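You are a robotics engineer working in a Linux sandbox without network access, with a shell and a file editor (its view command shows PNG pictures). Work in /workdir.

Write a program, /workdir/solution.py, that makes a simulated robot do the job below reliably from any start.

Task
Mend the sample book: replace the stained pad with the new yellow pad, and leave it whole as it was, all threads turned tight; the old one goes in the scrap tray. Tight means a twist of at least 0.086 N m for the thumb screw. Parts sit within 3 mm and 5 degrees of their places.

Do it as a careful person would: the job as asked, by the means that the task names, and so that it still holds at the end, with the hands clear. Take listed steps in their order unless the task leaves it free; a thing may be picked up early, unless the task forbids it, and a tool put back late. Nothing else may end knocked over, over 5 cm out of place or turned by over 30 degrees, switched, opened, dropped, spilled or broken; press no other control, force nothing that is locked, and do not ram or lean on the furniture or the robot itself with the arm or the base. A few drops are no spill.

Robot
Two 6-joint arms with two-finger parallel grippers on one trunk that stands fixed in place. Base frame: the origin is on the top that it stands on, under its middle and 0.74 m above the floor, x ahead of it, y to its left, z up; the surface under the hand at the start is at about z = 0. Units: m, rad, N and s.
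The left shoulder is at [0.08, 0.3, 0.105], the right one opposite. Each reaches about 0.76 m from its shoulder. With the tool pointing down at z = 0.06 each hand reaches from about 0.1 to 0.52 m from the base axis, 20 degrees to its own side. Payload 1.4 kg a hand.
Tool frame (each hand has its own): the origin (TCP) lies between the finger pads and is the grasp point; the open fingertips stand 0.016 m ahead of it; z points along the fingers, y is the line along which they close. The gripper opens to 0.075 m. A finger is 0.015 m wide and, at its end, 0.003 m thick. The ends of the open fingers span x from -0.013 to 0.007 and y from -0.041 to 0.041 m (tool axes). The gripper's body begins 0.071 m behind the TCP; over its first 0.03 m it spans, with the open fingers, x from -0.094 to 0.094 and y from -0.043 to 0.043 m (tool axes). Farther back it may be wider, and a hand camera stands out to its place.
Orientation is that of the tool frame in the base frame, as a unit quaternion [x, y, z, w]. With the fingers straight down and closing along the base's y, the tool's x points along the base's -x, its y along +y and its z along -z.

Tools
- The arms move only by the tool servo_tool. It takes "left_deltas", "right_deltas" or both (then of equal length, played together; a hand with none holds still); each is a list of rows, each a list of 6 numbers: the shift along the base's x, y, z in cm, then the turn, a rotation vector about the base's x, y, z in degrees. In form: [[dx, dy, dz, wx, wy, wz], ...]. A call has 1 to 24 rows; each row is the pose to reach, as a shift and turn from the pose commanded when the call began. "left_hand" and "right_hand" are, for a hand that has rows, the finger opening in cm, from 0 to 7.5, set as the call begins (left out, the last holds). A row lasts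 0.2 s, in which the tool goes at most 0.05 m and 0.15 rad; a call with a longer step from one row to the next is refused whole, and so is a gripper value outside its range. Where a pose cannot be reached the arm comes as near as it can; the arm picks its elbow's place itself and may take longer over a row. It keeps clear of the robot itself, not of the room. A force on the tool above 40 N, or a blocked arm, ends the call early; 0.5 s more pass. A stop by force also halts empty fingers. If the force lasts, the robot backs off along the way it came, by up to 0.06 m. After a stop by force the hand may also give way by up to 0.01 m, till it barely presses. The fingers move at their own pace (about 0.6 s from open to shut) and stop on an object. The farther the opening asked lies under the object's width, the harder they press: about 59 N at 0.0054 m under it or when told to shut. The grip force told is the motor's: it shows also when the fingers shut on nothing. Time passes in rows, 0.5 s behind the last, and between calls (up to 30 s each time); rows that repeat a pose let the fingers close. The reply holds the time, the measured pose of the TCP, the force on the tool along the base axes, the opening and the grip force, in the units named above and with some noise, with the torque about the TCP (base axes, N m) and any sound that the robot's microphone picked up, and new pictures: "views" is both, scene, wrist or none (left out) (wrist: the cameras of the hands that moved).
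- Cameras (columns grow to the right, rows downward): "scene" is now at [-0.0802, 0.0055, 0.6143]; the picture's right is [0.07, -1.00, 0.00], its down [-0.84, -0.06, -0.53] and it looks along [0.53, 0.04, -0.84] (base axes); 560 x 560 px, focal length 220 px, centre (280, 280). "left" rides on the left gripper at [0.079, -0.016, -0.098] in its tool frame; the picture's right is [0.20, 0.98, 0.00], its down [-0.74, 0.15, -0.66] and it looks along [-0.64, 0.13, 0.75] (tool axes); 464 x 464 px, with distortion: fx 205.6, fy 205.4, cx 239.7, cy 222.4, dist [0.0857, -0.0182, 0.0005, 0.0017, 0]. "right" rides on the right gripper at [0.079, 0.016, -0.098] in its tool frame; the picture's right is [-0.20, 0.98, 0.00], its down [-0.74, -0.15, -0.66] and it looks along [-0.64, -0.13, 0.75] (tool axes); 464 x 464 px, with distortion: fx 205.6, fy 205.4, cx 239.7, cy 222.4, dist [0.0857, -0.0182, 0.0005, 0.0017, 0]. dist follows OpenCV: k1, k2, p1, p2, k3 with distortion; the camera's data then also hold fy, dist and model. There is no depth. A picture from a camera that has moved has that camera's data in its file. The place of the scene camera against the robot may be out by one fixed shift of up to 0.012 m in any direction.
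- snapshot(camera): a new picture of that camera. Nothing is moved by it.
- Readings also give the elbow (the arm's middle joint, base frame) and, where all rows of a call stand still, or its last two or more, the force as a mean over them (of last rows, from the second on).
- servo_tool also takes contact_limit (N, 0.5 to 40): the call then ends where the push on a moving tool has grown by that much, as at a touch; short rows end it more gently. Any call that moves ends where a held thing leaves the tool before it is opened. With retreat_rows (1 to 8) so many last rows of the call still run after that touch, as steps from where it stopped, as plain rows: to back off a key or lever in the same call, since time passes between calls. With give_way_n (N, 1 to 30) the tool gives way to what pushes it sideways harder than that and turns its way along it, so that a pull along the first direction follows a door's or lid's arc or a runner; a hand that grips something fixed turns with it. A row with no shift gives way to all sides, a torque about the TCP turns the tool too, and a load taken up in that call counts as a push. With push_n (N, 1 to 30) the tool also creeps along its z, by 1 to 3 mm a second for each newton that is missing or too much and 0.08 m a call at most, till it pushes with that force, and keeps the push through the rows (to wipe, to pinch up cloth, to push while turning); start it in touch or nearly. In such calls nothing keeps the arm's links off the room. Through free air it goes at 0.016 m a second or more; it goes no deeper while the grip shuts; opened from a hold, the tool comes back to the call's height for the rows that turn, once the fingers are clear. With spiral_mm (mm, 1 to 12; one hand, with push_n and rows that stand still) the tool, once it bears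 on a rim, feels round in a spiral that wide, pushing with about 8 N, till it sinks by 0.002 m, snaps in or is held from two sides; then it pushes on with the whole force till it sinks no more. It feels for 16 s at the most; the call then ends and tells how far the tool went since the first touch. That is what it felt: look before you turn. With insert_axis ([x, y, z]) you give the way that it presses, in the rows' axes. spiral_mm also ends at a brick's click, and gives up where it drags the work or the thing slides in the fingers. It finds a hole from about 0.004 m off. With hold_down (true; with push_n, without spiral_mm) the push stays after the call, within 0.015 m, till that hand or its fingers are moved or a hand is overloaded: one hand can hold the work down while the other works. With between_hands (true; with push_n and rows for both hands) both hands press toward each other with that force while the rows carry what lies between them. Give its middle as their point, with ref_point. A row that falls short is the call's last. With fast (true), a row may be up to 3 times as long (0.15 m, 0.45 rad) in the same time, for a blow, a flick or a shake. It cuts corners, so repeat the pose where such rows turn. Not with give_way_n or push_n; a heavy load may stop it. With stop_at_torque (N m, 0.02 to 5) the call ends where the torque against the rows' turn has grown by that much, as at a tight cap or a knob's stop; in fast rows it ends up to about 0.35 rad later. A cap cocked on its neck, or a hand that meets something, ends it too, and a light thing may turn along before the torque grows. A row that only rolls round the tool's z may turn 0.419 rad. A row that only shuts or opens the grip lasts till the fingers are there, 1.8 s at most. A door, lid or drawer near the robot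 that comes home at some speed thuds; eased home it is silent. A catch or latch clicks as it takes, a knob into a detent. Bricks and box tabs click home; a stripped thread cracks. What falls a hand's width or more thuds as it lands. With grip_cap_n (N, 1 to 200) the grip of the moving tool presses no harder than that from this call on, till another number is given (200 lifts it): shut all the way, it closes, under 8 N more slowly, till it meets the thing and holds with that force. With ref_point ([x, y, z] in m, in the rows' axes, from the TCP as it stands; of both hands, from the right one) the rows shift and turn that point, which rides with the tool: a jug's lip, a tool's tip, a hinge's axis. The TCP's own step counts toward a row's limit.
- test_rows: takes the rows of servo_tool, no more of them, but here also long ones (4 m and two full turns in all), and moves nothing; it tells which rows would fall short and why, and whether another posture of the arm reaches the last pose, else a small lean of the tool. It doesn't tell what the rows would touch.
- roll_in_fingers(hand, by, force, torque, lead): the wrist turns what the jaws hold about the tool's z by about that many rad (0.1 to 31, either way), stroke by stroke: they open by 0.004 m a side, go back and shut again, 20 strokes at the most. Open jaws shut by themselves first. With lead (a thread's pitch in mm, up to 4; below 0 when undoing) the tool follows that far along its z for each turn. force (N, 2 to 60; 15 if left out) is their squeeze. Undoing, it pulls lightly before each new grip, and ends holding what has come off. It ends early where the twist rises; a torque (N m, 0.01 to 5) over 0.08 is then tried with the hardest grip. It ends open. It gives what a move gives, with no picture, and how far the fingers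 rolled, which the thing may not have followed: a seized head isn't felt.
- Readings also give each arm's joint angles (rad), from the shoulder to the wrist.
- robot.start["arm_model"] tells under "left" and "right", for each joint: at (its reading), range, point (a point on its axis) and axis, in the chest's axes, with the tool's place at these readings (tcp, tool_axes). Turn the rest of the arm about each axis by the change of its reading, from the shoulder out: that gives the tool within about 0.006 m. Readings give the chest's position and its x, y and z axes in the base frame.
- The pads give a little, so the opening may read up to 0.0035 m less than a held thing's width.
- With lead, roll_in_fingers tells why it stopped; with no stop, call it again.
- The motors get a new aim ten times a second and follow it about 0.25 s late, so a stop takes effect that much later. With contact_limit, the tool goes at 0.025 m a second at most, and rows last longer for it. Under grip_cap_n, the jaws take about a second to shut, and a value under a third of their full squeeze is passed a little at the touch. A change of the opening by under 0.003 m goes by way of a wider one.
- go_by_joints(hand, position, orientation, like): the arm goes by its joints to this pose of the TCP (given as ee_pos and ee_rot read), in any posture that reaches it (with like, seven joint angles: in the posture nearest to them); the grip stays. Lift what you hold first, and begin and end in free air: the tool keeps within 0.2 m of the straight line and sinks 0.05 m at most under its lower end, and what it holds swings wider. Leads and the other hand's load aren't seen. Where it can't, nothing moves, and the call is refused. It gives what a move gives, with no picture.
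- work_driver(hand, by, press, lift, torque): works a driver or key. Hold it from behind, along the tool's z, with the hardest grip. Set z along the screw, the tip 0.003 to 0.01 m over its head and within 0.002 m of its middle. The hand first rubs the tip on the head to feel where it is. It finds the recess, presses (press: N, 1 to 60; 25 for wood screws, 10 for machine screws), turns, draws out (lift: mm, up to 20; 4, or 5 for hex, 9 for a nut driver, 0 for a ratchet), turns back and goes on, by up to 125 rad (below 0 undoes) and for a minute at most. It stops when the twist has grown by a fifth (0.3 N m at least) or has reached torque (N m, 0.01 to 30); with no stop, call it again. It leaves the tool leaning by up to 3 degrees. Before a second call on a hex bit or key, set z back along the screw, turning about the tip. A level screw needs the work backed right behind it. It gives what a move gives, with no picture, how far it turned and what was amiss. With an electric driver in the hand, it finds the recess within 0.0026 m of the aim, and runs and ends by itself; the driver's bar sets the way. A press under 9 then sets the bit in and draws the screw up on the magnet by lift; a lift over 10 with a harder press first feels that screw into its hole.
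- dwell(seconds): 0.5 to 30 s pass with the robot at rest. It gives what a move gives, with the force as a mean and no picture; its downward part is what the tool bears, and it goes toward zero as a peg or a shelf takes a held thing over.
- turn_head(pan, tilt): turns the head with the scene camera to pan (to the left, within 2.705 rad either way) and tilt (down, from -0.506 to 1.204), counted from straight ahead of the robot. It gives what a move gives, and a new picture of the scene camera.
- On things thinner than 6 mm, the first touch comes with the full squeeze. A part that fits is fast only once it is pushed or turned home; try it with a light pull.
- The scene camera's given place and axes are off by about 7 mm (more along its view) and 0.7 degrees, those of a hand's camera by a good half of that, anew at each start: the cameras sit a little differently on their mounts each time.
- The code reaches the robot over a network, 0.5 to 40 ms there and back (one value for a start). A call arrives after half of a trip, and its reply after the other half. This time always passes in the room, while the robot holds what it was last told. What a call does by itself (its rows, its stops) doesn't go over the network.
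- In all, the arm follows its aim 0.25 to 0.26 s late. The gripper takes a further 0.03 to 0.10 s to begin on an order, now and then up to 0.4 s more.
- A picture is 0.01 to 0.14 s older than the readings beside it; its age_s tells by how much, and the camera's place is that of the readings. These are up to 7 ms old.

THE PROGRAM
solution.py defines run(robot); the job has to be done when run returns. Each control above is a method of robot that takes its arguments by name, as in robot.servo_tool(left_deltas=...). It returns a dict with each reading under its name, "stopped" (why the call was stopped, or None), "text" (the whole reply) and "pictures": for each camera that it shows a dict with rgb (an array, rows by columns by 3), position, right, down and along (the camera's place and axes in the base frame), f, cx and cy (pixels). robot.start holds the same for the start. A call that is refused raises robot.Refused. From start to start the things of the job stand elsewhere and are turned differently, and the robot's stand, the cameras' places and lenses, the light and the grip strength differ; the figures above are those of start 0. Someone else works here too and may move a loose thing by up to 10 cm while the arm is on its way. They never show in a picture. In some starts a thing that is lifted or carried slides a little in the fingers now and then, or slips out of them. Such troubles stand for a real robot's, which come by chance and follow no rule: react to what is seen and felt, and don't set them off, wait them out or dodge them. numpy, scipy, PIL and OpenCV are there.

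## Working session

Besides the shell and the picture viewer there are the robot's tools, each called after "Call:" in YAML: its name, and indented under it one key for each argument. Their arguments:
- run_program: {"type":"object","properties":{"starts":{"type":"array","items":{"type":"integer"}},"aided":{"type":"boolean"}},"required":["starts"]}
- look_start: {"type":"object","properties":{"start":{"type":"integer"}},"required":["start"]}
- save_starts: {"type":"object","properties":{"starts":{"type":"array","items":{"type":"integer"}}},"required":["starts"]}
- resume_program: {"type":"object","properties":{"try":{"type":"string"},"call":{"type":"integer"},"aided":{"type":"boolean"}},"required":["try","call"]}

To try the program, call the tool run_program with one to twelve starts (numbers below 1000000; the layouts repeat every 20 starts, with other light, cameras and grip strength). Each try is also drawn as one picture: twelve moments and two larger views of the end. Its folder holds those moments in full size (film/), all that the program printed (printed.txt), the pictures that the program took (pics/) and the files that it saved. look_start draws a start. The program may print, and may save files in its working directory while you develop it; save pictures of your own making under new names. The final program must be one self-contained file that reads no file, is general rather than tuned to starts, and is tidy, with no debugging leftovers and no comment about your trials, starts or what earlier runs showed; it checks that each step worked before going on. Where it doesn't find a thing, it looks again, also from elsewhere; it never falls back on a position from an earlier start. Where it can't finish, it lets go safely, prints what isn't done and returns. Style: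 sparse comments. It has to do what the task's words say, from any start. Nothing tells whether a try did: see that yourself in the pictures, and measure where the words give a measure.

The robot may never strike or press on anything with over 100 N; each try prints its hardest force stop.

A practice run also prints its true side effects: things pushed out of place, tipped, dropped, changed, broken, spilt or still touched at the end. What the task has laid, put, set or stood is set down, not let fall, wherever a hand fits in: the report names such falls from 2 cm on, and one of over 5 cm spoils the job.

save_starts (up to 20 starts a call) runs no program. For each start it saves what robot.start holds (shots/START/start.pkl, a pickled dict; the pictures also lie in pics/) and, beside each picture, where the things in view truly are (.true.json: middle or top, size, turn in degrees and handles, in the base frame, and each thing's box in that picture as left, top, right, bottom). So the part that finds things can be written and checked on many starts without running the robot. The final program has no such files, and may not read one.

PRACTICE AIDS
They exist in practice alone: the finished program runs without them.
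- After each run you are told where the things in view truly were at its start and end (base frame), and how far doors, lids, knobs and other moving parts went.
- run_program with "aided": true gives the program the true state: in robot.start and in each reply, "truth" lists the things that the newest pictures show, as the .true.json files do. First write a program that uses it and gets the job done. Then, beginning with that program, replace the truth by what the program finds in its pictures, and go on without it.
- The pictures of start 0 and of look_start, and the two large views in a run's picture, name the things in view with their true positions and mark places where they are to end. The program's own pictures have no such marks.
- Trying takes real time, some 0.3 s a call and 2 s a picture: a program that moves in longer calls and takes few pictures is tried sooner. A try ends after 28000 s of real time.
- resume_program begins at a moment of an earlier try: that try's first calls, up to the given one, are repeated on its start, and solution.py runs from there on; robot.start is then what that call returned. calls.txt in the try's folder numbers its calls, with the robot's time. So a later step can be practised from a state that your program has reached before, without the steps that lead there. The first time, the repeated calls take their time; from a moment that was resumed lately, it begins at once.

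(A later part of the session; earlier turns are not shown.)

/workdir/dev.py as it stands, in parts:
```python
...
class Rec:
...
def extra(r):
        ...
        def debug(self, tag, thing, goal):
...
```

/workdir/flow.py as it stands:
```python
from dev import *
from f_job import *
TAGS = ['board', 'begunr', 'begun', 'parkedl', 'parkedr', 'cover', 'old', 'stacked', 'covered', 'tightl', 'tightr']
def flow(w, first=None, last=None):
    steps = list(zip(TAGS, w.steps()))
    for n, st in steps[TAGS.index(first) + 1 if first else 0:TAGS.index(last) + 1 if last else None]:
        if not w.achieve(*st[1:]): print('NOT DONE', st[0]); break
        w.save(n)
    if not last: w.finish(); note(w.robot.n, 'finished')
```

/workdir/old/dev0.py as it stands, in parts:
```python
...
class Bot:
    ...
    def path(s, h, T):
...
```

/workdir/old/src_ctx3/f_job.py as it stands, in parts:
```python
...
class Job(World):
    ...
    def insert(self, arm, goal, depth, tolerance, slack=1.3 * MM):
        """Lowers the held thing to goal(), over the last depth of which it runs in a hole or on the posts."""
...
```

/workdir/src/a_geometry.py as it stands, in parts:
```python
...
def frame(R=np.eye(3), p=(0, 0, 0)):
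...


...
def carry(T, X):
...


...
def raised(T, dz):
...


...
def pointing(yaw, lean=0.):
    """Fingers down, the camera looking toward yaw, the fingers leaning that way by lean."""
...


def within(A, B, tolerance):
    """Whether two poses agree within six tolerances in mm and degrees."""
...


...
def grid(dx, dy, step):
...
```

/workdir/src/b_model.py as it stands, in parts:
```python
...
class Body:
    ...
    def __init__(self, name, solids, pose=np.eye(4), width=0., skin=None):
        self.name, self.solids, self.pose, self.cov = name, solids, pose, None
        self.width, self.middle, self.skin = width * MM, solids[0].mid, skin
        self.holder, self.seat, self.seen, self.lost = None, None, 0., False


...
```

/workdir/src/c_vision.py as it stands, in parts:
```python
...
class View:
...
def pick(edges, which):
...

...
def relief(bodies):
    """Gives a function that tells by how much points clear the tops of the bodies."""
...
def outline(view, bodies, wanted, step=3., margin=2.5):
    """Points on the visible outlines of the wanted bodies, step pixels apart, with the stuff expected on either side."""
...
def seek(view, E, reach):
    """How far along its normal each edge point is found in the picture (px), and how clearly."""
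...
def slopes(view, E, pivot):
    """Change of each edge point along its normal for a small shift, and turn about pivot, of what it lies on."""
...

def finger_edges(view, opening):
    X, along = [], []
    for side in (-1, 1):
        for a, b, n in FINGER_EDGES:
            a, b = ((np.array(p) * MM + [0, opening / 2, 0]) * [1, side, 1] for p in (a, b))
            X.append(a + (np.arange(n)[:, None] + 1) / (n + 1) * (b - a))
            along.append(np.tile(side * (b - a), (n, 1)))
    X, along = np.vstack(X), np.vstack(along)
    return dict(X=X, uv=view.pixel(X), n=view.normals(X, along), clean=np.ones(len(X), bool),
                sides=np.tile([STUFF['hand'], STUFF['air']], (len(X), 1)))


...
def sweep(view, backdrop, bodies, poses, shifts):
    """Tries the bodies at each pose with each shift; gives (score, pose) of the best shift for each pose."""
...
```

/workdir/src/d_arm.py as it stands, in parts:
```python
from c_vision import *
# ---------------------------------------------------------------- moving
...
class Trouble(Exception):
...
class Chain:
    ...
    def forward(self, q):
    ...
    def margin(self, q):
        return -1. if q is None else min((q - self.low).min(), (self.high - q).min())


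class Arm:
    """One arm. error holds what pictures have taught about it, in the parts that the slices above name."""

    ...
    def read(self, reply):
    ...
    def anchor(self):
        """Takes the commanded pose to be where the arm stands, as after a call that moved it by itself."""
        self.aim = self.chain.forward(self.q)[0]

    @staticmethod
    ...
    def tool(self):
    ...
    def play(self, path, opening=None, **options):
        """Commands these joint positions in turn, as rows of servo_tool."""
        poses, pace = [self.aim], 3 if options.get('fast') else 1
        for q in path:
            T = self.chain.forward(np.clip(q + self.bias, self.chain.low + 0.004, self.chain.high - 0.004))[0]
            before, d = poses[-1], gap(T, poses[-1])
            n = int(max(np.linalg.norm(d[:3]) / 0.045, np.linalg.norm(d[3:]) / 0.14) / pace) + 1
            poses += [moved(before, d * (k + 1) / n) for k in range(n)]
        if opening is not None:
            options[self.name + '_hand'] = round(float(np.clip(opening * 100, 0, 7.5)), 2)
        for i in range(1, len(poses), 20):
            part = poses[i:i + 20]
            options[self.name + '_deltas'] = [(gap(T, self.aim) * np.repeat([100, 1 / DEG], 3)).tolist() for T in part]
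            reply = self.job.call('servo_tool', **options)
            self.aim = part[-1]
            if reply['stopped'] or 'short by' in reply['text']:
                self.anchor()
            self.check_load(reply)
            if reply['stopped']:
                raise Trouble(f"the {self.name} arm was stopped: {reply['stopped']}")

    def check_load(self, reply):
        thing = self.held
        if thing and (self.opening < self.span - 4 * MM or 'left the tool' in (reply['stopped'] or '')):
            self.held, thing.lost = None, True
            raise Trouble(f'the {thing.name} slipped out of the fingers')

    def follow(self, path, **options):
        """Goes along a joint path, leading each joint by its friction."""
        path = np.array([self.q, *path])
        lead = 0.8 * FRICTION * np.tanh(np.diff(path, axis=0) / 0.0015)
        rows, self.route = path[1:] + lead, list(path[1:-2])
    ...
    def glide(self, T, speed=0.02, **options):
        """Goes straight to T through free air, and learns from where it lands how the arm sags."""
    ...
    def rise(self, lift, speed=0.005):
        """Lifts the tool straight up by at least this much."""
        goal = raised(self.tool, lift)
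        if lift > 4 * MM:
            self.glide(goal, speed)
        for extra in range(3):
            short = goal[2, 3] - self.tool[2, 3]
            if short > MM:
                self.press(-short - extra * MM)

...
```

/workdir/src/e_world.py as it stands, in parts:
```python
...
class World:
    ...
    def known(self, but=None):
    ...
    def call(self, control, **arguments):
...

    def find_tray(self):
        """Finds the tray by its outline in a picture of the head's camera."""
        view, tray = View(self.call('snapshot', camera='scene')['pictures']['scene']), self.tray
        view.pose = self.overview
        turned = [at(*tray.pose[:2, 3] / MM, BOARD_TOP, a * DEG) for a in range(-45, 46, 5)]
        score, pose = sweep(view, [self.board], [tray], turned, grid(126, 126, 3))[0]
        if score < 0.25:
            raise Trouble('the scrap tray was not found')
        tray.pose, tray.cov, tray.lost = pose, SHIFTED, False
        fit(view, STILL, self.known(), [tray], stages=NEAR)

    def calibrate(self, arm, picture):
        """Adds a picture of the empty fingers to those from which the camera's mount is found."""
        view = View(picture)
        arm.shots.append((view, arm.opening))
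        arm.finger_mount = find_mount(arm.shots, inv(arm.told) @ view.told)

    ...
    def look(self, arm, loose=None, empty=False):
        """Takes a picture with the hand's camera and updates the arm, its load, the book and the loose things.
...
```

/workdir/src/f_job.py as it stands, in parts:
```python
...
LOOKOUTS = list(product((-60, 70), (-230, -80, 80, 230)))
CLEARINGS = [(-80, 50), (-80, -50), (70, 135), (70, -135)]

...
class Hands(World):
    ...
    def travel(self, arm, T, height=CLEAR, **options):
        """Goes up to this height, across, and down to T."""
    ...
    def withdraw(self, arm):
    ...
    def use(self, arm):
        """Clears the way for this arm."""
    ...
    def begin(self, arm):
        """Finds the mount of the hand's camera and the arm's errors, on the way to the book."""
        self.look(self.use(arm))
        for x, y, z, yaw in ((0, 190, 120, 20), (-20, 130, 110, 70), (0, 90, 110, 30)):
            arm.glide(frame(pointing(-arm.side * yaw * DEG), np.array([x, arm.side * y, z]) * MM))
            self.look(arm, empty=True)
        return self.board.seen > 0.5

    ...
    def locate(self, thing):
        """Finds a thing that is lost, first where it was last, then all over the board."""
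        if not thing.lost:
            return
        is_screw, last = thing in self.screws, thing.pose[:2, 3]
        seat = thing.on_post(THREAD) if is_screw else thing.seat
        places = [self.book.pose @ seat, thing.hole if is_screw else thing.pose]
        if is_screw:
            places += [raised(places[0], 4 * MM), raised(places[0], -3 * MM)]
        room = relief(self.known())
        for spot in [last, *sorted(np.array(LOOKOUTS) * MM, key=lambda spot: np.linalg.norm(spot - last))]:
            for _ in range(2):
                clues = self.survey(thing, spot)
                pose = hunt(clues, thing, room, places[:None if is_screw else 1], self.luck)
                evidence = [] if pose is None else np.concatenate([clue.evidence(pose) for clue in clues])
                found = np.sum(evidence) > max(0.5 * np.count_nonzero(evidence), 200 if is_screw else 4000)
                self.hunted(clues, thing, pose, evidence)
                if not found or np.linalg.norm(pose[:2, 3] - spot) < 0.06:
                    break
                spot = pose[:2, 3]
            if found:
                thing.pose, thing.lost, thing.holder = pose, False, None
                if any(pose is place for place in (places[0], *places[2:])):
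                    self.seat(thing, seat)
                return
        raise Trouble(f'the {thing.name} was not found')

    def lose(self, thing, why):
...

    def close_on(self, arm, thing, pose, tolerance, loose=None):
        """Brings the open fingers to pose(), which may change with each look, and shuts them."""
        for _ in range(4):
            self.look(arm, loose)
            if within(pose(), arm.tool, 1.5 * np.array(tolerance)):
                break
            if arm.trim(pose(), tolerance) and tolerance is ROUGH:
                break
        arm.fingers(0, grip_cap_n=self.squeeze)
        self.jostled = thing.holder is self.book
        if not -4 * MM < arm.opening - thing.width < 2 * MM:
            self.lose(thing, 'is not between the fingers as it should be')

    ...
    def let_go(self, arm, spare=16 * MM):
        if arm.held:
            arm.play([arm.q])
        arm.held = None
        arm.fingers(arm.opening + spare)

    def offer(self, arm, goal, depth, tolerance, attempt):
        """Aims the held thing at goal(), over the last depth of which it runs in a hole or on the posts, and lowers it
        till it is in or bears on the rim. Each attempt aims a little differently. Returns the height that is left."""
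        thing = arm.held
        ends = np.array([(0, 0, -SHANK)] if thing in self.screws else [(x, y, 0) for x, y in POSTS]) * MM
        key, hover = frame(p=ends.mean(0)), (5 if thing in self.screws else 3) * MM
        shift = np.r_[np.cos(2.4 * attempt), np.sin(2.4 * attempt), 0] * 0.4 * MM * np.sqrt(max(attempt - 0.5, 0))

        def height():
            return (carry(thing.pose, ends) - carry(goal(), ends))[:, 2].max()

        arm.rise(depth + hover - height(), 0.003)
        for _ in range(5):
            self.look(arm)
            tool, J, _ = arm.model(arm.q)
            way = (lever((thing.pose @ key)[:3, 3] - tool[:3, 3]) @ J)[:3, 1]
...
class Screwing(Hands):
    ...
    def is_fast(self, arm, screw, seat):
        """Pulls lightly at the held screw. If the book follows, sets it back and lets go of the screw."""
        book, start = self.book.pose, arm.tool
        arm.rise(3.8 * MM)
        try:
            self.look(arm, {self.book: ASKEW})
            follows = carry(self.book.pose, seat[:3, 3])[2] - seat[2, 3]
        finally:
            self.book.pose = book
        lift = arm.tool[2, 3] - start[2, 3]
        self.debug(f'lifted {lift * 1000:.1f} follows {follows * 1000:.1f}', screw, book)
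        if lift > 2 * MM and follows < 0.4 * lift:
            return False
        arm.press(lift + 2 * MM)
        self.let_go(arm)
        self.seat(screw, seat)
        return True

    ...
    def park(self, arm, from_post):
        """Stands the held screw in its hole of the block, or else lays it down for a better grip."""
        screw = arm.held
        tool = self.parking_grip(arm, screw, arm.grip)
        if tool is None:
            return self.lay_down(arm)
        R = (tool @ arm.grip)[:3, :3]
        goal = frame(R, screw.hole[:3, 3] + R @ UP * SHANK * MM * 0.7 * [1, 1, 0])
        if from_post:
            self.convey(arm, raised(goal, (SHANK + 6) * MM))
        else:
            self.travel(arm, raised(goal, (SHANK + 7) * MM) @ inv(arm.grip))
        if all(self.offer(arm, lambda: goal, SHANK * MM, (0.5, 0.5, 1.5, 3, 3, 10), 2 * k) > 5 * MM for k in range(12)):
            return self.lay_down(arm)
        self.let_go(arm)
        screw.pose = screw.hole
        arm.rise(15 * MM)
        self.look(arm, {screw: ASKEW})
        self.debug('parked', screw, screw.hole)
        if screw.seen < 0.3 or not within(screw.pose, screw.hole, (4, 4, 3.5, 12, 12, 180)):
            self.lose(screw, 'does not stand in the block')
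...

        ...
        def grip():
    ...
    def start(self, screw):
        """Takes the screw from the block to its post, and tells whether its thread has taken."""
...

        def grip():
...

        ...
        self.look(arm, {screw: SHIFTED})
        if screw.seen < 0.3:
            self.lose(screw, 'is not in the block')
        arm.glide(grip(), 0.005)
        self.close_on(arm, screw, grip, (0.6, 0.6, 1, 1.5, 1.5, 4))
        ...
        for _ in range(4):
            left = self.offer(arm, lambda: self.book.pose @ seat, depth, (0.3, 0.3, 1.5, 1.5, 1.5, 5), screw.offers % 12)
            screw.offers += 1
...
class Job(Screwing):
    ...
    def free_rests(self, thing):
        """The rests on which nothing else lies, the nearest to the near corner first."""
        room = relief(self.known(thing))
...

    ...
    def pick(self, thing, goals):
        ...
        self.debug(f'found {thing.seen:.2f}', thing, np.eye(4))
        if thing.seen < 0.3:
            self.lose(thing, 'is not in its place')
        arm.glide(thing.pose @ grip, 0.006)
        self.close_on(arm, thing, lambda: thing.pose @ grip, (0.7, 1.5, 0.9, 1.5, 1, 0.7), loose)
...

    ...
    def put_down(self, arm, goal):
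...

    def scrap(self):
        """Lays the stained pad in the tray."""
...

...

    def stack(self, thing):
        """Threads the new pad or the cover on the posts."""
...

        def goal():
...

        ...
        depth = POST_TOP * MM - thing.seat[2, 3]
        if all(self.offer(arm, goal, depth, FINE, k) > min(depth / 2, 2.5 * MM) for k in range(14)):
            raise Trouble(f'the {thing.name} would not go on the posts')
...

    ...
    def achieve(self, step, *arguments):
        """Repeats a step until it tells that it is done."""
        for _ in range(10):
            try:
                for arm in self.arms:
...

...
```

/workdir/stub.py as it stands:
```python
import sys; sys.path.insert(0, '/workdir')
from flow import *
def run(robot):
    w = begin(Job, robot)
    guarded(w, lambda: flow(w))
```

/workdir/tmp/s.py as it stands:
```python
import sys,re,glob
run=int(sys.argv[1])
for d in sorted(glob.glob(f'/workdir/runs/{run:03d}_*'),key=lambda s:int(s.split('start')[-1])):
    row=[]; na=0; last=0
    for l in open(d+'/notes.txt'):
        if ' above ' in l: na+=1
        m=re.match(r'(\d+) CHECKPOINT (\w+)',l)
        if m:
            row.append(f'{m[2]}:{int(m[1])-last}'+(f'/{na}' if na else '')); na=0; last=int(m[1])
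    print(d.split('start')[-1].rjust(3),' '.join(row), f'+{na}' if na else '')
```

View /workdir/tmp/a.png

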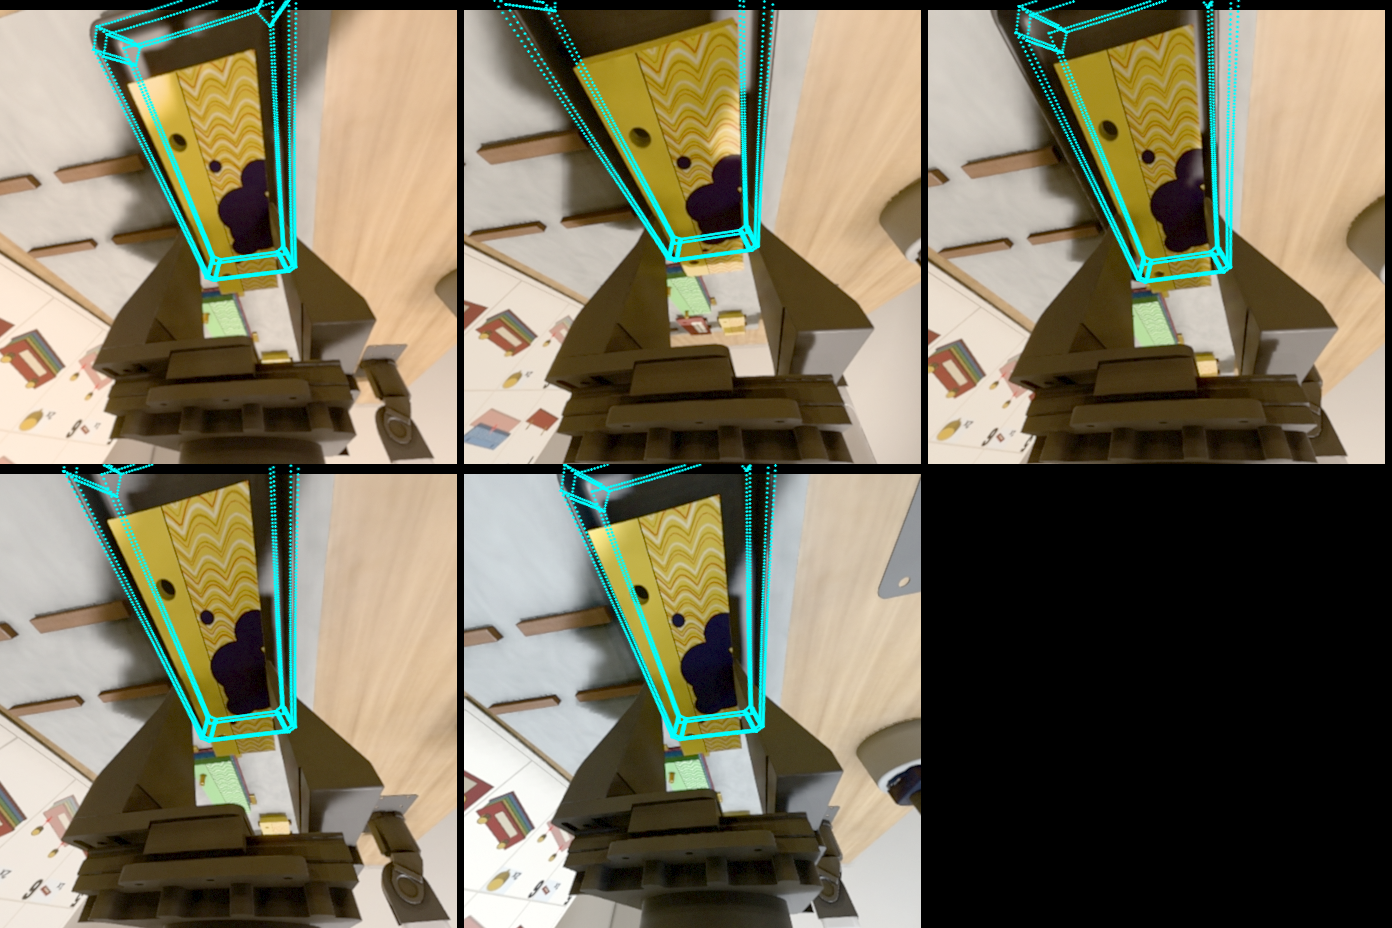

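```bash
cd /workdir; for d in runs/022_* runs/021_start{3,4,13}; do grep -A3 -E "CHECKPOINT in[lr]" $d/notes.txt | grep -E "look" | sed -E 's/.* (w[0-9]) /\1 /' | grep -o -E "(left|righ):[0-9]+/[0-9.]+" | tr '\n' ' '; echo; done; grep -h -E " (turned|down) " runs/022_start{1,5,15}/notes.txt | awk '{ if ($0 ~ /5[3-8]\]/) print}' | cut -c1-110 | grep turned
```

```text
left:32/0.47 righ:50/0.68 left:34/0.41 righ:48/0.67 left:5/0.80 righ:34/0.68 left:1/1.00 righ:35/0.77 
left:35/0.66 righ:50/0.80 left:35/0.66 righ:49/0.80 righ:36/0.69 righ:34/0.68 
left:32/0.78 righ:38/0.68 left:34/0.68 righ:41/0.62 righ:38/0.74 righ:37/0.89 
left:32/0.28 righ:50/0.72 left:30/0.27 righ:51/0.56 righ:37/0.00 righ:36/0.08 righ:36/0.00 left:20/0.30 
left:32/0.66 righ:47/0.72 left:33/0.85 righ:47/0.81 righ:35/0.80 righ:34/0.85 
left:29/0.34 righ:61/0.74 left:29/0.59 righ:57/0.75 righ:34/0.82 righ:34/0.65 
left:36/0.75 righ:51/0.69 left:35/0.83 righ:50/0.82 righ:35/0.71 righ:35/0.80 
527 turned [  0.11   0.74  -0.69   1.7   -0.76 -99.2 ] true ([16, 54, 54], 37.0, 0)
654 turned [  1.25   1.1   -0.62   1.33   0.84 -98.77] true ([15, -55, 53], 48.0, 0)
634 turned [ -0.76   1.06  -0.99   0.88   1.36 -98.08] true ([15, 55, 53], 52.0, 0)
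745 turned [ -0.27   0.93   2.91   1.25  -0.29 -98.85] true ([16, -55, 56], 51.0, 1)
778 turned [ -1.06  -0.14   2.97   1.12  -0.5  -99.06] true ([15, -57, 56], 51.0, 1)
805 turned [ -0.76   0.08   2.99  -0.26  -0.14 -97.49] true ([15, -56, 56], 53.0, 1)
833 turned [ -0.99   1.51   2.33   0.79  -0.54 -98.7 ] true ([15, -55, 56], 52.0, 1)
895 turned [ -1.43   1.25   0.24   0.89  -0.39 -98.6 ] true ([14, -55, 54], 53.0, 0)
971 turned [ -0.66  -0.29   2.19   1.1   -0.83 -98.84] true ([15, 52, 56], 49.0, 1)
989 turned [ -0.7   -0.22   2.26   1.14  -0.96 -99.02] true ([15, 52, 56], 49.0, 1)
1021 turned [  1.39  -1.12   1.93   1.38  -1.32 -98.99] true ([17, 51, 56], 49.0, 2)
1043 turned [ -1.65   0.09   2.16   0.26  -1.13 -98.23] true ([15, 52, 56], 49.0, 1)
1107 turned [  0.92  -0.87   1.87   1.12  -1.02 -98.7 ] true ([18, 51, 56], 49.0, 1)
1155 turned [  0.87  -1.     1.85   1.21  -1.   -99.07] true ([18, 51, 56], 49.0, 1)
1216 turned [ -1.43  -0.64   2.25   0.59  -0.8  -98.89] true ([15, 51, 56], 49.0, 1)
1259 turned [  1.05  -1.03   1.85   0.82  -1.49 -98.21] true ([18, 51, 56], 50.0, 2)
1321 turned [  1.32  -1.13   1.53   1.28  -0.76 -98.54] true ([18, 51, 56], 50.0, 1)
1349 turned [ -2.12  -0.77   2.01   1.5   -0.85 -99.54] true ([14, 51, 56], 49.0, 1)
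1369 turned [  1.17  -1.18   1.64   1.32  -1.25 -98.67] true ([18, 51, 56], 50.0, 2)
1385 turned [ -0.81   0.54   1.98   0.81  -0.85 -98.36] true ([16, 53, 56], 51.0, 1)
1475 turned [  0.76  -0.87   1.96   1.65  -1.1  -99.35] true ([18, 51, 56], 50.0, 2)
1501 turned [  0.61  -0.74   2.12   1.49  -1.51 -99.08] true ([18, 51, 56], 51.0, 2)
1520 turned [  0.75  -0.92   1.91   1.68  -0.96 -98.93] true ([18, 51, 56], 51.0, 2)
1545 turned [ -1.29  -0.45   2.28   0.18  -1.3  -97.64] true ([16, 51, 56], 52.0, 1)
1614 turned [ -0.8    0.03   2.44   1.36  -0.78 -99.54] true ([16, 52, 56], 51.0, 1)
1639 turned [  1.27  -1.18   2.12   2.05  -1.12 -99.62] true ([18, 51, 56], 52.0, 2)
1663 turned [ -1.06  -0.11   2.36   1.28  -1.11 -98.89] true ([16, 52, 56], 52.0, 1)
1689 turned [  1.01  -1.11   2.     1.61  -1.1  -98.42] true ([18, 51, 56], 53.0, 2)
1790 turned [ -0.34  -0.88   1.97   1.22  -0.99 -99.  ] true ([17, 51, 56], 56.0, 2)
1813 turned [ -2.28   1.89  -1.23   1.32  -0.13 -99.31] true ([15, 54, 53], 57.0, 0)
1996 turned [  2.47  -2.35   2.17   0.92  -2.79 -98.77] true ([17, -58, 56], 45.0, 3)
2064 turned [ -0.02   0.84  -0.25   0.7   -0.81 -98.97] true ([16, -55, 53], 46.0, 0)
```

```bash
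cd /workdir; python - <<'E'
def sub(p,a,b,n=1):
    s=open(p).read(); assert s.count(a)>=1,(p,a); assert n==0 or s.count(a)==n,(p,a,s.count(a)); open(p,'w').write(s.replace(a,b))
V,A,W,J,M=('src/%s.py'%x for x in ('c_vision','d_arm','e_world','f_job','b_model'))
sub(V,'''def finger_edges(''','''def far_edge(view, bodies, screw, axis):
    """Shifts a held screw along the tool's x to suit the far edge of its head, which no shadow blurs."""
    for reach in (5, 3, 2):
        E = outline(view, bodies, [screw], 1.)
        E = pick(E, (E['X'] - carry(screw.pose, screw.middle)) @ axis < -7 * MM)
        if len(E['X']) < 5:
            return
        r, weight = seek(view, E, reach)
        shifts = (r / (slopes(view, E, np.zeros(3))[:, :3] @ axis))[weight > 0]
        if len(shifts) < 5:
            return
        screw.pose = frame(p=axis * np.median(shifts)) @ screw.pose


def finger_edges(''')
sub(W,'''        if arm.held:
            arm.grip = arm.mount''','''        if arm.held in self.screws and arm.grip[2, 2] < -0.95:
            far_edge(view, self.known() + hands, arm.held, hand.pose[:3, 0])
        if arm.held:
            arm.grip = arm.mount''')
sub(M,'''        self.holder, self.seat, self.seen, self.lost = None, None, 0., False''','''        self.holder, self.seat, self.seen, self.lost, self.sought = None, None, 0., False, False''')
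sub(A,'''        for extra in range(3):
            short''','''        for extra in range(7):
            short''')
sub(A,'''            if reply['stopped'] or 'short by' in reply['text']:
                self.anchor()''','''            if reply['stopped'] or f'(row {len(part)}:' in reply['text']:
                self.anchor()''')
s=open(W).read(); a=s.index('    def find_tray'); b=s.index('    def calibrate')
s=s[:a]+'''    def find_tray(self, view, shifts, turns):
        """The pose near its last one at which the tray's outline best suits the picture."""
        tray = self.tray
        poses = [tray.pose @ at(0, 0, 0, turn * DEG) for turn in turns]
        score, pose = (sweep(view, [self.board], [tray], poses, shifts) or [(0, None)])[0]
        if score < 0.2:
            raise Trouble('the scrap tray was not found')
        return pose

'''+s[b:]
open(W,'w').write(s)
sub(J,'''                found = np.sum(evidence) > max(0.5 * np.count_nonzero(evidence), 200 if is_screw else 4000)''','''                found = np.sum(evidence) > max(0.3 * np.count_nonzero(evidence), 200 if is_screw else 4000)''')
sub(J,'''        places = [self.book.pose @ seat, thing.hole if is_screw else thing.pose]
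        if is_screw:
            places += [raised(places[0], 4 * MM), raised(places[0], -3 * MM)]
        room = relief(self.known())''','''        seats = [raised(self.book.pose @ seat, dz * MM) for dz in ((0, 4, -3) if is_screw else (0,))]
        places, room = seats + ([thing.hole] if is_screw else []), relief(self.known())''')
sub(J,'''places[:None if is_screw else 1]''','places')
sub(J,'''                thing.pose, thing.lost, thing.holder = pose, False, None
                if any(pose is place for place in (places[0], *places[2:])):''','''                thing.pose, thing.lost, thing.sought, thing.holder = pose, False, True, None
                if any(pose is place for place in seats):''')
sub(J,'''    def close_on(''','''    def confirm(self, thing, share=0.3):
        """Gives up a thing that the last look did not show, unless a search has only just found it there."""
        sought, thing.sought = thing.sought, False
        if thing.seen < share and not sought:
            self.lose(thing, 'is not in its place')

    def close_on(''')
sub(J,'''        if screw.seen < 0.3:
            self.lose(screw, 'is not in the block')
''','''        self.confirm(screw)
''')
sub(J,'''        if thing.seen < 0.3:
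            self.lose(thing, 'is not in its place')
        arm.glide(thing.pose @ grip, 0.006)''','''        self.confirm(thing)
        arm.glide(thing.pose @ grip, 0.006)''')
s=open(J).read(); a=s.index('    def scrap(self)'); b=s.index('    def stack(')
s=s[:a]+'''    def locate_tray(self):
        """Checks the tray's place with the head's camera and, if it has changed, finds it closely with a hand's."""
        for arm in self.arms:
            self.withdraw(arm)
        view, tray = View(self.call('snapshot', camera='scene')['pictures']['scene']), self.tray
        view.pose = self.overview
        pose = self.find_tray(view, grid(126, 126, 3), range(-45, 46, 5))
        self.debug('scene tray', tray, pose)
        if tray.lost or not within(pose, tray.pose, (12, 12, 1, 1, 1, 8)):
            tray.pose, tray.lost = pose, True
            self.travel(self.use(self.right), frame(pointing(90 * DEG), pose[:3, 3] + [0, 0.02, 0.11]), opening=0.075)
            tray.pose = self.find_tray(self.look(self.right), grid(16, 16, 1), range(-8, 9))
            tray.lost, tray.sought = False, True

    def scrap(self):
        """Lays the stained pad in the tray."""
        def floor():
            return raised(self.tray.pose, (TRAY_FLOOR - BOARD_TOP) * MM)

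        self.locate_tray()
        self.locate(self.old)
        if within(inv(floor()) @ self.old.pose, np.eye(4), (18, 16, 3, 3, 6, 15)):
            return True
        arm, _ = self.pick(self.old, [floor()])
        self.look(arm, {self.tray: SHIFTED})
        self.debug(f'tray {self.tray.seen:.2f}', self.tray, np.eye(4))
        self.confirm(self.tray, 0.08)
        self.put_down(arm, floor())
        return False

'''+s[b:]
open(J,'w').write(s)
sub(J,'''> min(depth / 2, 2.5 * MM) for k in range(14)):''','''> 2.2 * MM for k in range(len(AIMS))):''')
sub(J,'''        for _ in range(10):
            try:''','''        for _ in range(25):
            try:''')
sub(J,'''        shift = np.r_[np.cos(2.4 * attempt), np.sin(2.4 * attempt), 0] * 0.4 * MM * np.sqrt(max(attempt - 0.5, 0))
''','''        ahead = (goal() @ inv(arm.grip))[:3, 0] * [1, 1, 0]
        shift = np.array(AIMS[attempt % len(AIMS)]) @ [ahead, np.cross(UP, ahead)] * MM
''')
sub(J,'''CLEARINGS =''','''# where a hole is sought in turn (mm along and across the camera's view, which judges distance worst)
AIMS = [(0.2, 0), (1, 0), (-0.6, 0), (0.2, 0.7), (0.2, -0.7), (1.7, 0), (-1.3, 0), (1, 0.8), (-0.6, -0.8), (1, -0.8),
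        (-0.6, 0.8), (2.4, 0), (-2, 0)]
CLEARINGS =''')
sub(J,'''(0.5, 0.5, 1.5, 3, 3, 10), 2 * k) > 5 * MM for k in range(12)):''','''(0.5, 0.5, 1.5, 3, 3, 10), k) > 5 * MM for k in range(len(AIMS))):''')
sub(J,'screw.offers % 12','screw.offers')
sub(J,'''        arm.rise(3.8 * MM)
        try:''','''        arm.rise(3.4 * MM)
        lift = arm.tool[2, 3] - start[2, 3]
        try:''')
sub(J,'''            self.book.pose = book
        lift = arm.tool[2, 3] - start[2, 3]
''','''            self.book.pose = book
''')
E
grep -n "short by" -B3 -A3 src/d_arm.py | head -30
```

```text
(no output)
```

```bash
cd /workdir; python - <<'E'
def sub(p,a,b,n=1):
    s=open(p).read(); assert s.count(a)==n,(p,a,s.count(a)); open(p,'w').write(s.replace(a,b))
J='src/f_job.py'
sub(J,'''AIMS = [(0.2, 0), (1, 0), (-0.6, 0), (0.2, 0.7), (0.2, -0.7), (1.7, 0), (-1.3, 0), (1, 0.8), (-0.6, -0.8), (1, -0.8),
        (-0.6, 0.8), (2.4, 0), (-2, 0)]''','''AIMS = np.array([(0, 0), (8, 0), (-8, 0), (0, 7), (0, -7), (15, 0), (-15, 0), (8, 8), (-8, -8), (8, -8), (-8, 8),
                 (22, 0), (-22, 0)]) / 10''')
sub(J,'''        shift = np.array(AIMS[attempt % len(AIMS)]) @ [ahead, np.cross(UP, ahead)] * MM''','''        aim = AIMS[attempt % len(AIMS)] + [-0.15 if thing in self.screws else 0.35, 0]
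        shift = aim @ [ahead, np.cross(UP, ahead)] * MM''')
E
cat > solution.py <<'E'
import sys; sys.path.insert(0, '/workdir')
from flow import *
def run(robot):
    def show(tag, r): print(tag, r['time_s'], (np.array(r['left_ee_pos'])*1000).round(1), np.array(r['left_joint angles']), r['stopped'], [l[:400] for l in extra(r)])
    def go(*d):
        rows=[[x*(k+1)/4 for x in d]+[0,0,0] for k in range(4)]; r=robot.servo_tool(left_deltas=rows+rows[-1:]); show('go %s'%(d,),r); return r
    r=robot.start; show('start',r)
    for d in ((-8,0,0),(8,0,0),(-4,0,0),(0,-8,0),(0,8,0),(0,0,8),(0,0,-8)): r=go(*d)
    for k in range(2):
        r=robot.go_by_joints(hand='left',position=list(r['left_ee_pos']),orientation=list(r['left_ee_rot']),like=list(r['left_joint angles'])); show('gbj',r)
    for d in ((-4,0,0),(8,0,0),(-4,0,0),(0,-8,0),(0,8,0),(0,0,8),(0,0,-8)): r=go(*d)
    r=go(0,0,16); r=go(0,0,16); r=go(0,0,-16); r=go(0,0,-16)
    r=robot.servo_tool(left_deltas=[[0,0,0,0,0,20*(k+1)] for k in range(9)]); show('roll',r)
    r=robot.servo_tool(left_deltas=[[0,0,0,0,0,-20*(k+1)] for k in range(5)]); show('roll back 100',r)
E
```

```text
(no output)
```

Call:
run_program:
  starts: [1]
  aided: true

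```text
start 1: the program ran to its end; ended at 31 s after 22 calls; force stops 1, the hardest at 63 N; side effects: grey board is still touched; picture: runs/023_start1/film.png
truly, at the start (base frame, m): blue pad middle [0.332, 0.023, 0.02], turned -90.0 degrees; green pad middle [0.332, 0.023, 0.029], turned -90.0 degrees; yellow pad middle [0.272, 0.248, 0.025], turned -90.0 degrees; titled cover middle [0.332, 0.023, 0.045], turned -90.0 degrees; thumb screw middle [0.347, 0.078, 0.049], turned -90.0 degrees; thumb screw middle [0.347, -0.032, 0.049], turned -90.0 degrees; stained pad middle [0.332, 0.023, 0.038], turned -90.0 degrees; scrap tray top [0.277, -0.202, 0.016], turned -90.0 degrees; scrap tray middle [0.277, -0.202, 0.023], turned -90.0 degrees; grey work board middle [0.357, 0.023, 0.012], turned -90.0 degrees; back cover middle [0.332, 0.023, 0.029], turned -90.0 degrees; leaflet middle [0.634, 0.02, 0.133], turned -87.0 degrees; blue paste cloth middle [0.282, -0.62, 0.027], its own corners [[0.344, -0.62, 0.015], [0.302, -0.696, 0.006], [0.351, -0.654, 0.006], [0.242, -0.529, 0.001]], 20% lying open; rag tray middle [0.387, -0.632, 0.007], turned -90.0 degrees; yellow duster middle [0.514, -0.643, 0.024], its own corners [[0.421, -0.615, 0.007], [0.455, -0.665, 0.006], [0.565, -0.721, 0.006], [0.52, -0.542, 0.016]], 25% lying open
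truly, at the end (base frame, m): blue pad middle [0.332, 0.023, 0.02], turned -90.0 degrees; green pad middle [0.332, 0.023, 0.029], turned -90.0 degrees; yellow pad middle [0.272, 0.248, 0.025], turned -90.0 degrees; titled cover middle [0.332, 0.023, 0.045], turned -90.0 degrees; thumb screw middle [0.347, 0.078, 0.049], turned -90.0 degrees; thumb screw middle [0.347, -0.032, 0.049], turned -90.0 degrees; stained pad middle [0.332, 0.023, 0.038], turned -90.0 degrees; scrap tray top [0.277, -0.202, 0.016], turned -90.0 degrees; scrap tray middle [0.277, -0.202, 0.023], turned -90.0 degrees; back cover middle [0.332, 0.023, 0.029], turned -90.0 degrees; grey work board middle [0.357, 0.023, 0.012], turned -90.0 degrees; blue paste cloth middle [0.282, -0.62, 0.027], its own corners [[0.344, -0.62, 0.015], [0.302, -0.696, 0.006], [0.351, -0.654, 0.006], [0.242, -0.529, 0.001]], 20% lying open; rag tray middle [0.387, -0.632, 0.007], turned -90.0 degrees; yellow duster middle [0.514, -0.643, 0.024], its own corners [[0.421, -0.615, 0.007], [0.455, -0.665, 0.006], [0.565, -0.721, 0.006], [0.52, -0.542, 0.016]], 25% lying open; leaflet middle [0.634, 0.02, 0.133], turned -87.0 degrees
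 290.5  81.5] [0.02 0.31 0.   1.64 1.23 1.56 0.03] None ["left joints allow a turn about the tool's z of: [2.094, -2.094]"]
go (0, -8, 0) 17.9 [353.7 213.6  86.2] [0.24 0.32 0.   1.61 1.23 1.55 0.24] None ["left joints allow a turn about the tool's z of: [2.443, -1.745]"]
go (0, 8, 0) 19.4 [357.6 286.6  80.4] [0.03 0.31 0.   1.64 1.22 1.56 0.05] None ["left joints allow a turn about the tool's z of: [2.094, -2.094]"]
go (0, 0, 8) 21.0 [355.5 287.6 155.4] [0.03 0.31 0.   1.35 1.52 1.56 0.04] None ["left joints allow a turn about the tool's z of: [2.094, -2.094]"]
go (0, 0, -8) 22.5 [356.3 287.5  84.8] [0.03 0.3  0.   1.64 1.23 1.56 0.04] None ["left joints allow a turn about the tool's z of: [2.094, -2.094]"]
go (0, 0, 16) 23.6 [356.2 288.2 156.3] [0.03 0.3  0.   1.36 1.51 1.56 0.04] None ['left hand out of reach, approached as far as the arm can: row 3 (row 3: joint 4 at its end (1 is at the shoulder); short by 0.044 m and 0.0 rad)', "left joints allow a turn about the tool's z of: [2.094, -2.094]"]
go (0, 0, 16) 24.4 [353.2 288.3 157.4] [0.03 0.3  0.   1.36 1.52 1.56 0.04] None ['left hand out of reach, approached as far as the arm can: row 1 (row 1: joint 4 at its end (1 is at the shoulder); short by 0.036 m and 0.0 rad)', "left joints allow a turn about the tool's z of: [2.094, -2.094]"]
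go (0, 0, -16) 25.9 [341.7 288.3  26.4] [0.03 0.32 0.   1.87 1.01 1.56 0.04] None ["left joints allow a turn about the tool's z of: [2.094, -2.094]"]
go (0, 0, -16) 27.1 [342.  287.6  25.6] [0.04 0.32 0.   1.86 1.01 1.57 0.06] stopped in row 4 (left hand): the force on the tool passed its limit at 63 N (the readings are from after the stop); the commanded pose is now the measured one ["left joints allow a turn about the tool's z of: [2.094, -2.094]", 'stops so far: 1, the hardest at 63 N', 'stopped in row 4 (left hand): the force on the tool passed its limit at 63 N (the readings are from after the stop); the commanded pose is now the measured one']
roll 29.1 [355.2 258.3  35.2] [-0.1   0.02  0.    2.22  0.82  1.39  1.97] None ['left hand out of reach, approached as far as the arm can: row 7 (row 7: joint 6 at its end (1 is at the shoulder); short by 0.001 m and 0.279 rad)', "left joints allow a turn about the tool's z of: [4.363, 0.0]", 'stops so far: 1, the hardest at 63 N']
roll back 100 30.6 [333.6 274.6  27.7] [-0.03  0.27  0.    1.93  1.    1.5   0.52] None ["left joints allow a turn about the tool's z of: [2.618, -1.571]", 'stops so far: 1, the hardest at 63 N']
```

```bash
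cd /workdir; cut -c1-330 runs/023_start1/printed.txt | sed "s/\"left joints allow[^\"]*\"//" | head -14
```

```text
start 0.0 [396.8 293.9 117. ] [0.01 0.43 0.   1.33 1.39 1.56 0.01] None []
go (-8, 0, 0) 1.5 [321.1 294.  118.7] [0.01 0.14 0.   1.7  1.32 1.56 0.02] None []
go (8, 0, 0) 3.1 [396.  293.1 117.5] [0.01 0.42 0.   1.35 1.37 1.56 0.01] None []
go (-4, 0, 0) 4.6 [358.2 293.8 113.8] [0.01 0.29 0.   1.54 1.33 1.56 0.01] None []
go (0, -8, 0) 6.1 [352.6 218.4 116.3] [0.23 0.29 0.   1.52 1.33 1.56 0.23] None []
go (0, 8, 0) 7.7 [361.3 290.5 115.9] [0.02 0.29 0.   1.53 1.33 1.56 0.03] None []
go (0, 0, 8) 8.8 [358.2 290.8 161.9] [0.02 0.29 0.   1.35 1.51 1.56 0.03] None ['left hand out of reach, approached as far as the arm can: row 3 (row 3: joint 4 at its end (1 is at the shoulder); short by 0.01 m and 0.0 rad)', ]
go (0, 0, -8) 10.3 [355.2 291.1  85.8] [0.02 0.29 0.   1.65 1.22 1.56 0.03] None []
gbj 11.1 [356.1 290.4  84.7] [0.02 0.29 0.   1.66 1.22 1.56 0.03] None []
gbj 11.8 [356.1 290.2  84.5] [0.02 0.29 0.   1.66 1.22 1.56 0.03] None []
go (-4, 0, 0) 13.3 [317.  290.8  81.4] [0.02 0.16 0.   1.83 1.19 1.56 0.03] None []
go (8, 0, 0) 14.9 [393.7 290.2  84.6] [0.02 0.43 0.   1.47 1.26 1.56 0.03] None []
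go (-4, 0, 0) 16.4 [357.  290.5  81.5] [0.02 0.31 0.   1.64 1.23 1.56 0.03] None []
go (0, -8, 0) 17.9 [353.7 213.6  86.2] [0.24 0.32 0.   1.61 1.23 1.55 0.24] None []
```

```bash
cd /workdir; cp stub.py solution.py; python - <<'E'
def sub(p,a,b,n=1):
    s=open(p).read(); assert s.count(a)==n,(p,a,s.count(a)); open(p,'w').write(s.replace(a,b))
A,J='src/d_arm.py','src/f_job.py'
sub(A,'''        self.anchor()
        self.rest_load''','''        self.aim = self.chain.forward(self.q)[0]
        self.rest_load''')
sub(A,'''        """Takes the commanded pose to be where the arm stands, as after a call that moved it by itself."""
        self.aim = self.chain.forward(self.q)[0]
''','''        """Commands the pose at which the arm stands, since after a stop the commanded pose is not known."""
        q = self.chain.inside(self.q, 0.02)
        self.aim = self.chain.forward(q)[0]
        self.job.call('go_by_joints', hand=self.name, position=self.aim[:3, 3].tolist(), like=np.insert(q, 2, 0).tolist(),
                      orientation=Rotation.from_matrix(self.aim[:3, :3]).as_quat().tolist())
''')
sub(A,'''        return -1. if q is None else min((q - self.low).min(), (self.high - q).min())
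''','''        return -1. if q is None else min((q - self.low).min(), (self.high - q).min())

    def inside(self, q, margin):
        return np.clip(q, self.low + margin, self.high - margin)
''')
sub(A,'np.clip(q + self.bias, self.chain.low + 0.004, self.chain.high - 0.004)','self.chain.inside(q + self.bias, 0.01)')
sub(A,'''            reply = self.job.call('servo_tool', **options)
            self.aim = part[-1]
            if reply['stopped'] or f'(row {len(part)}:' in reply['text']:
                self.anchor()
            self.check_load(reply)
            if reply['stopped']:
                raise Trouble(f"the {self.name} arm was stopped: {reply['stopped']}")

    def check_load(self, reply):
        thing = self.held
        if thing and (self.opening < self.span - 4 * MM or 'left the tool' in (reply['stopped'] or '')):
            self.held, thing.lost = None, True
            raise Trouble(f'the {thing.name} slipped out of the fingers')
''','''            reply = self.job.call('servo_tool', **options)
            self.aim = part[-1]
            self.check(reply)

    def check(self, reply):
        """Raises a trouble if a move was cut short or the load is gone."""
        why = reply['stopped'] or ('a row fell short' if 'short by' in reply['text'] else '')
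        thing = self.held
        dropped = thing and (self.opening < self.span - 4 * MM or 'left the tool' in why)
        if dropped:
            self.held, thing.lost = None, True
        if why:
            self.anchor()
        if dropped:
            raise Trouble(f'the {thing.name} slipped out of the fingers')
        if why:
            raise Trouble(f'the {self.name} arm was stopped ({why})')
''')
sub(J,'''        self.look(self.use(arm))
        for x, y, z, yaw in''','''        self.use(arm).anchor()
        self.look(arm)
        for x, y, z, yaw in''')
sub(J,'''        """The rests on which nothing else lies, the nearest to the near corner first."""''','''        """The rests on which nothing else lies, the new pad's own last."""''')
E
grep -n "anchor" src/*.py
```

```text
src/d_arm.py:84:    def anchor(self):
src/d_arm.py:168:            self.anchor()
src/d_arm.py:248:                self.anchor()
src/f_job.py:58:        self.use(arm).anchor()
```

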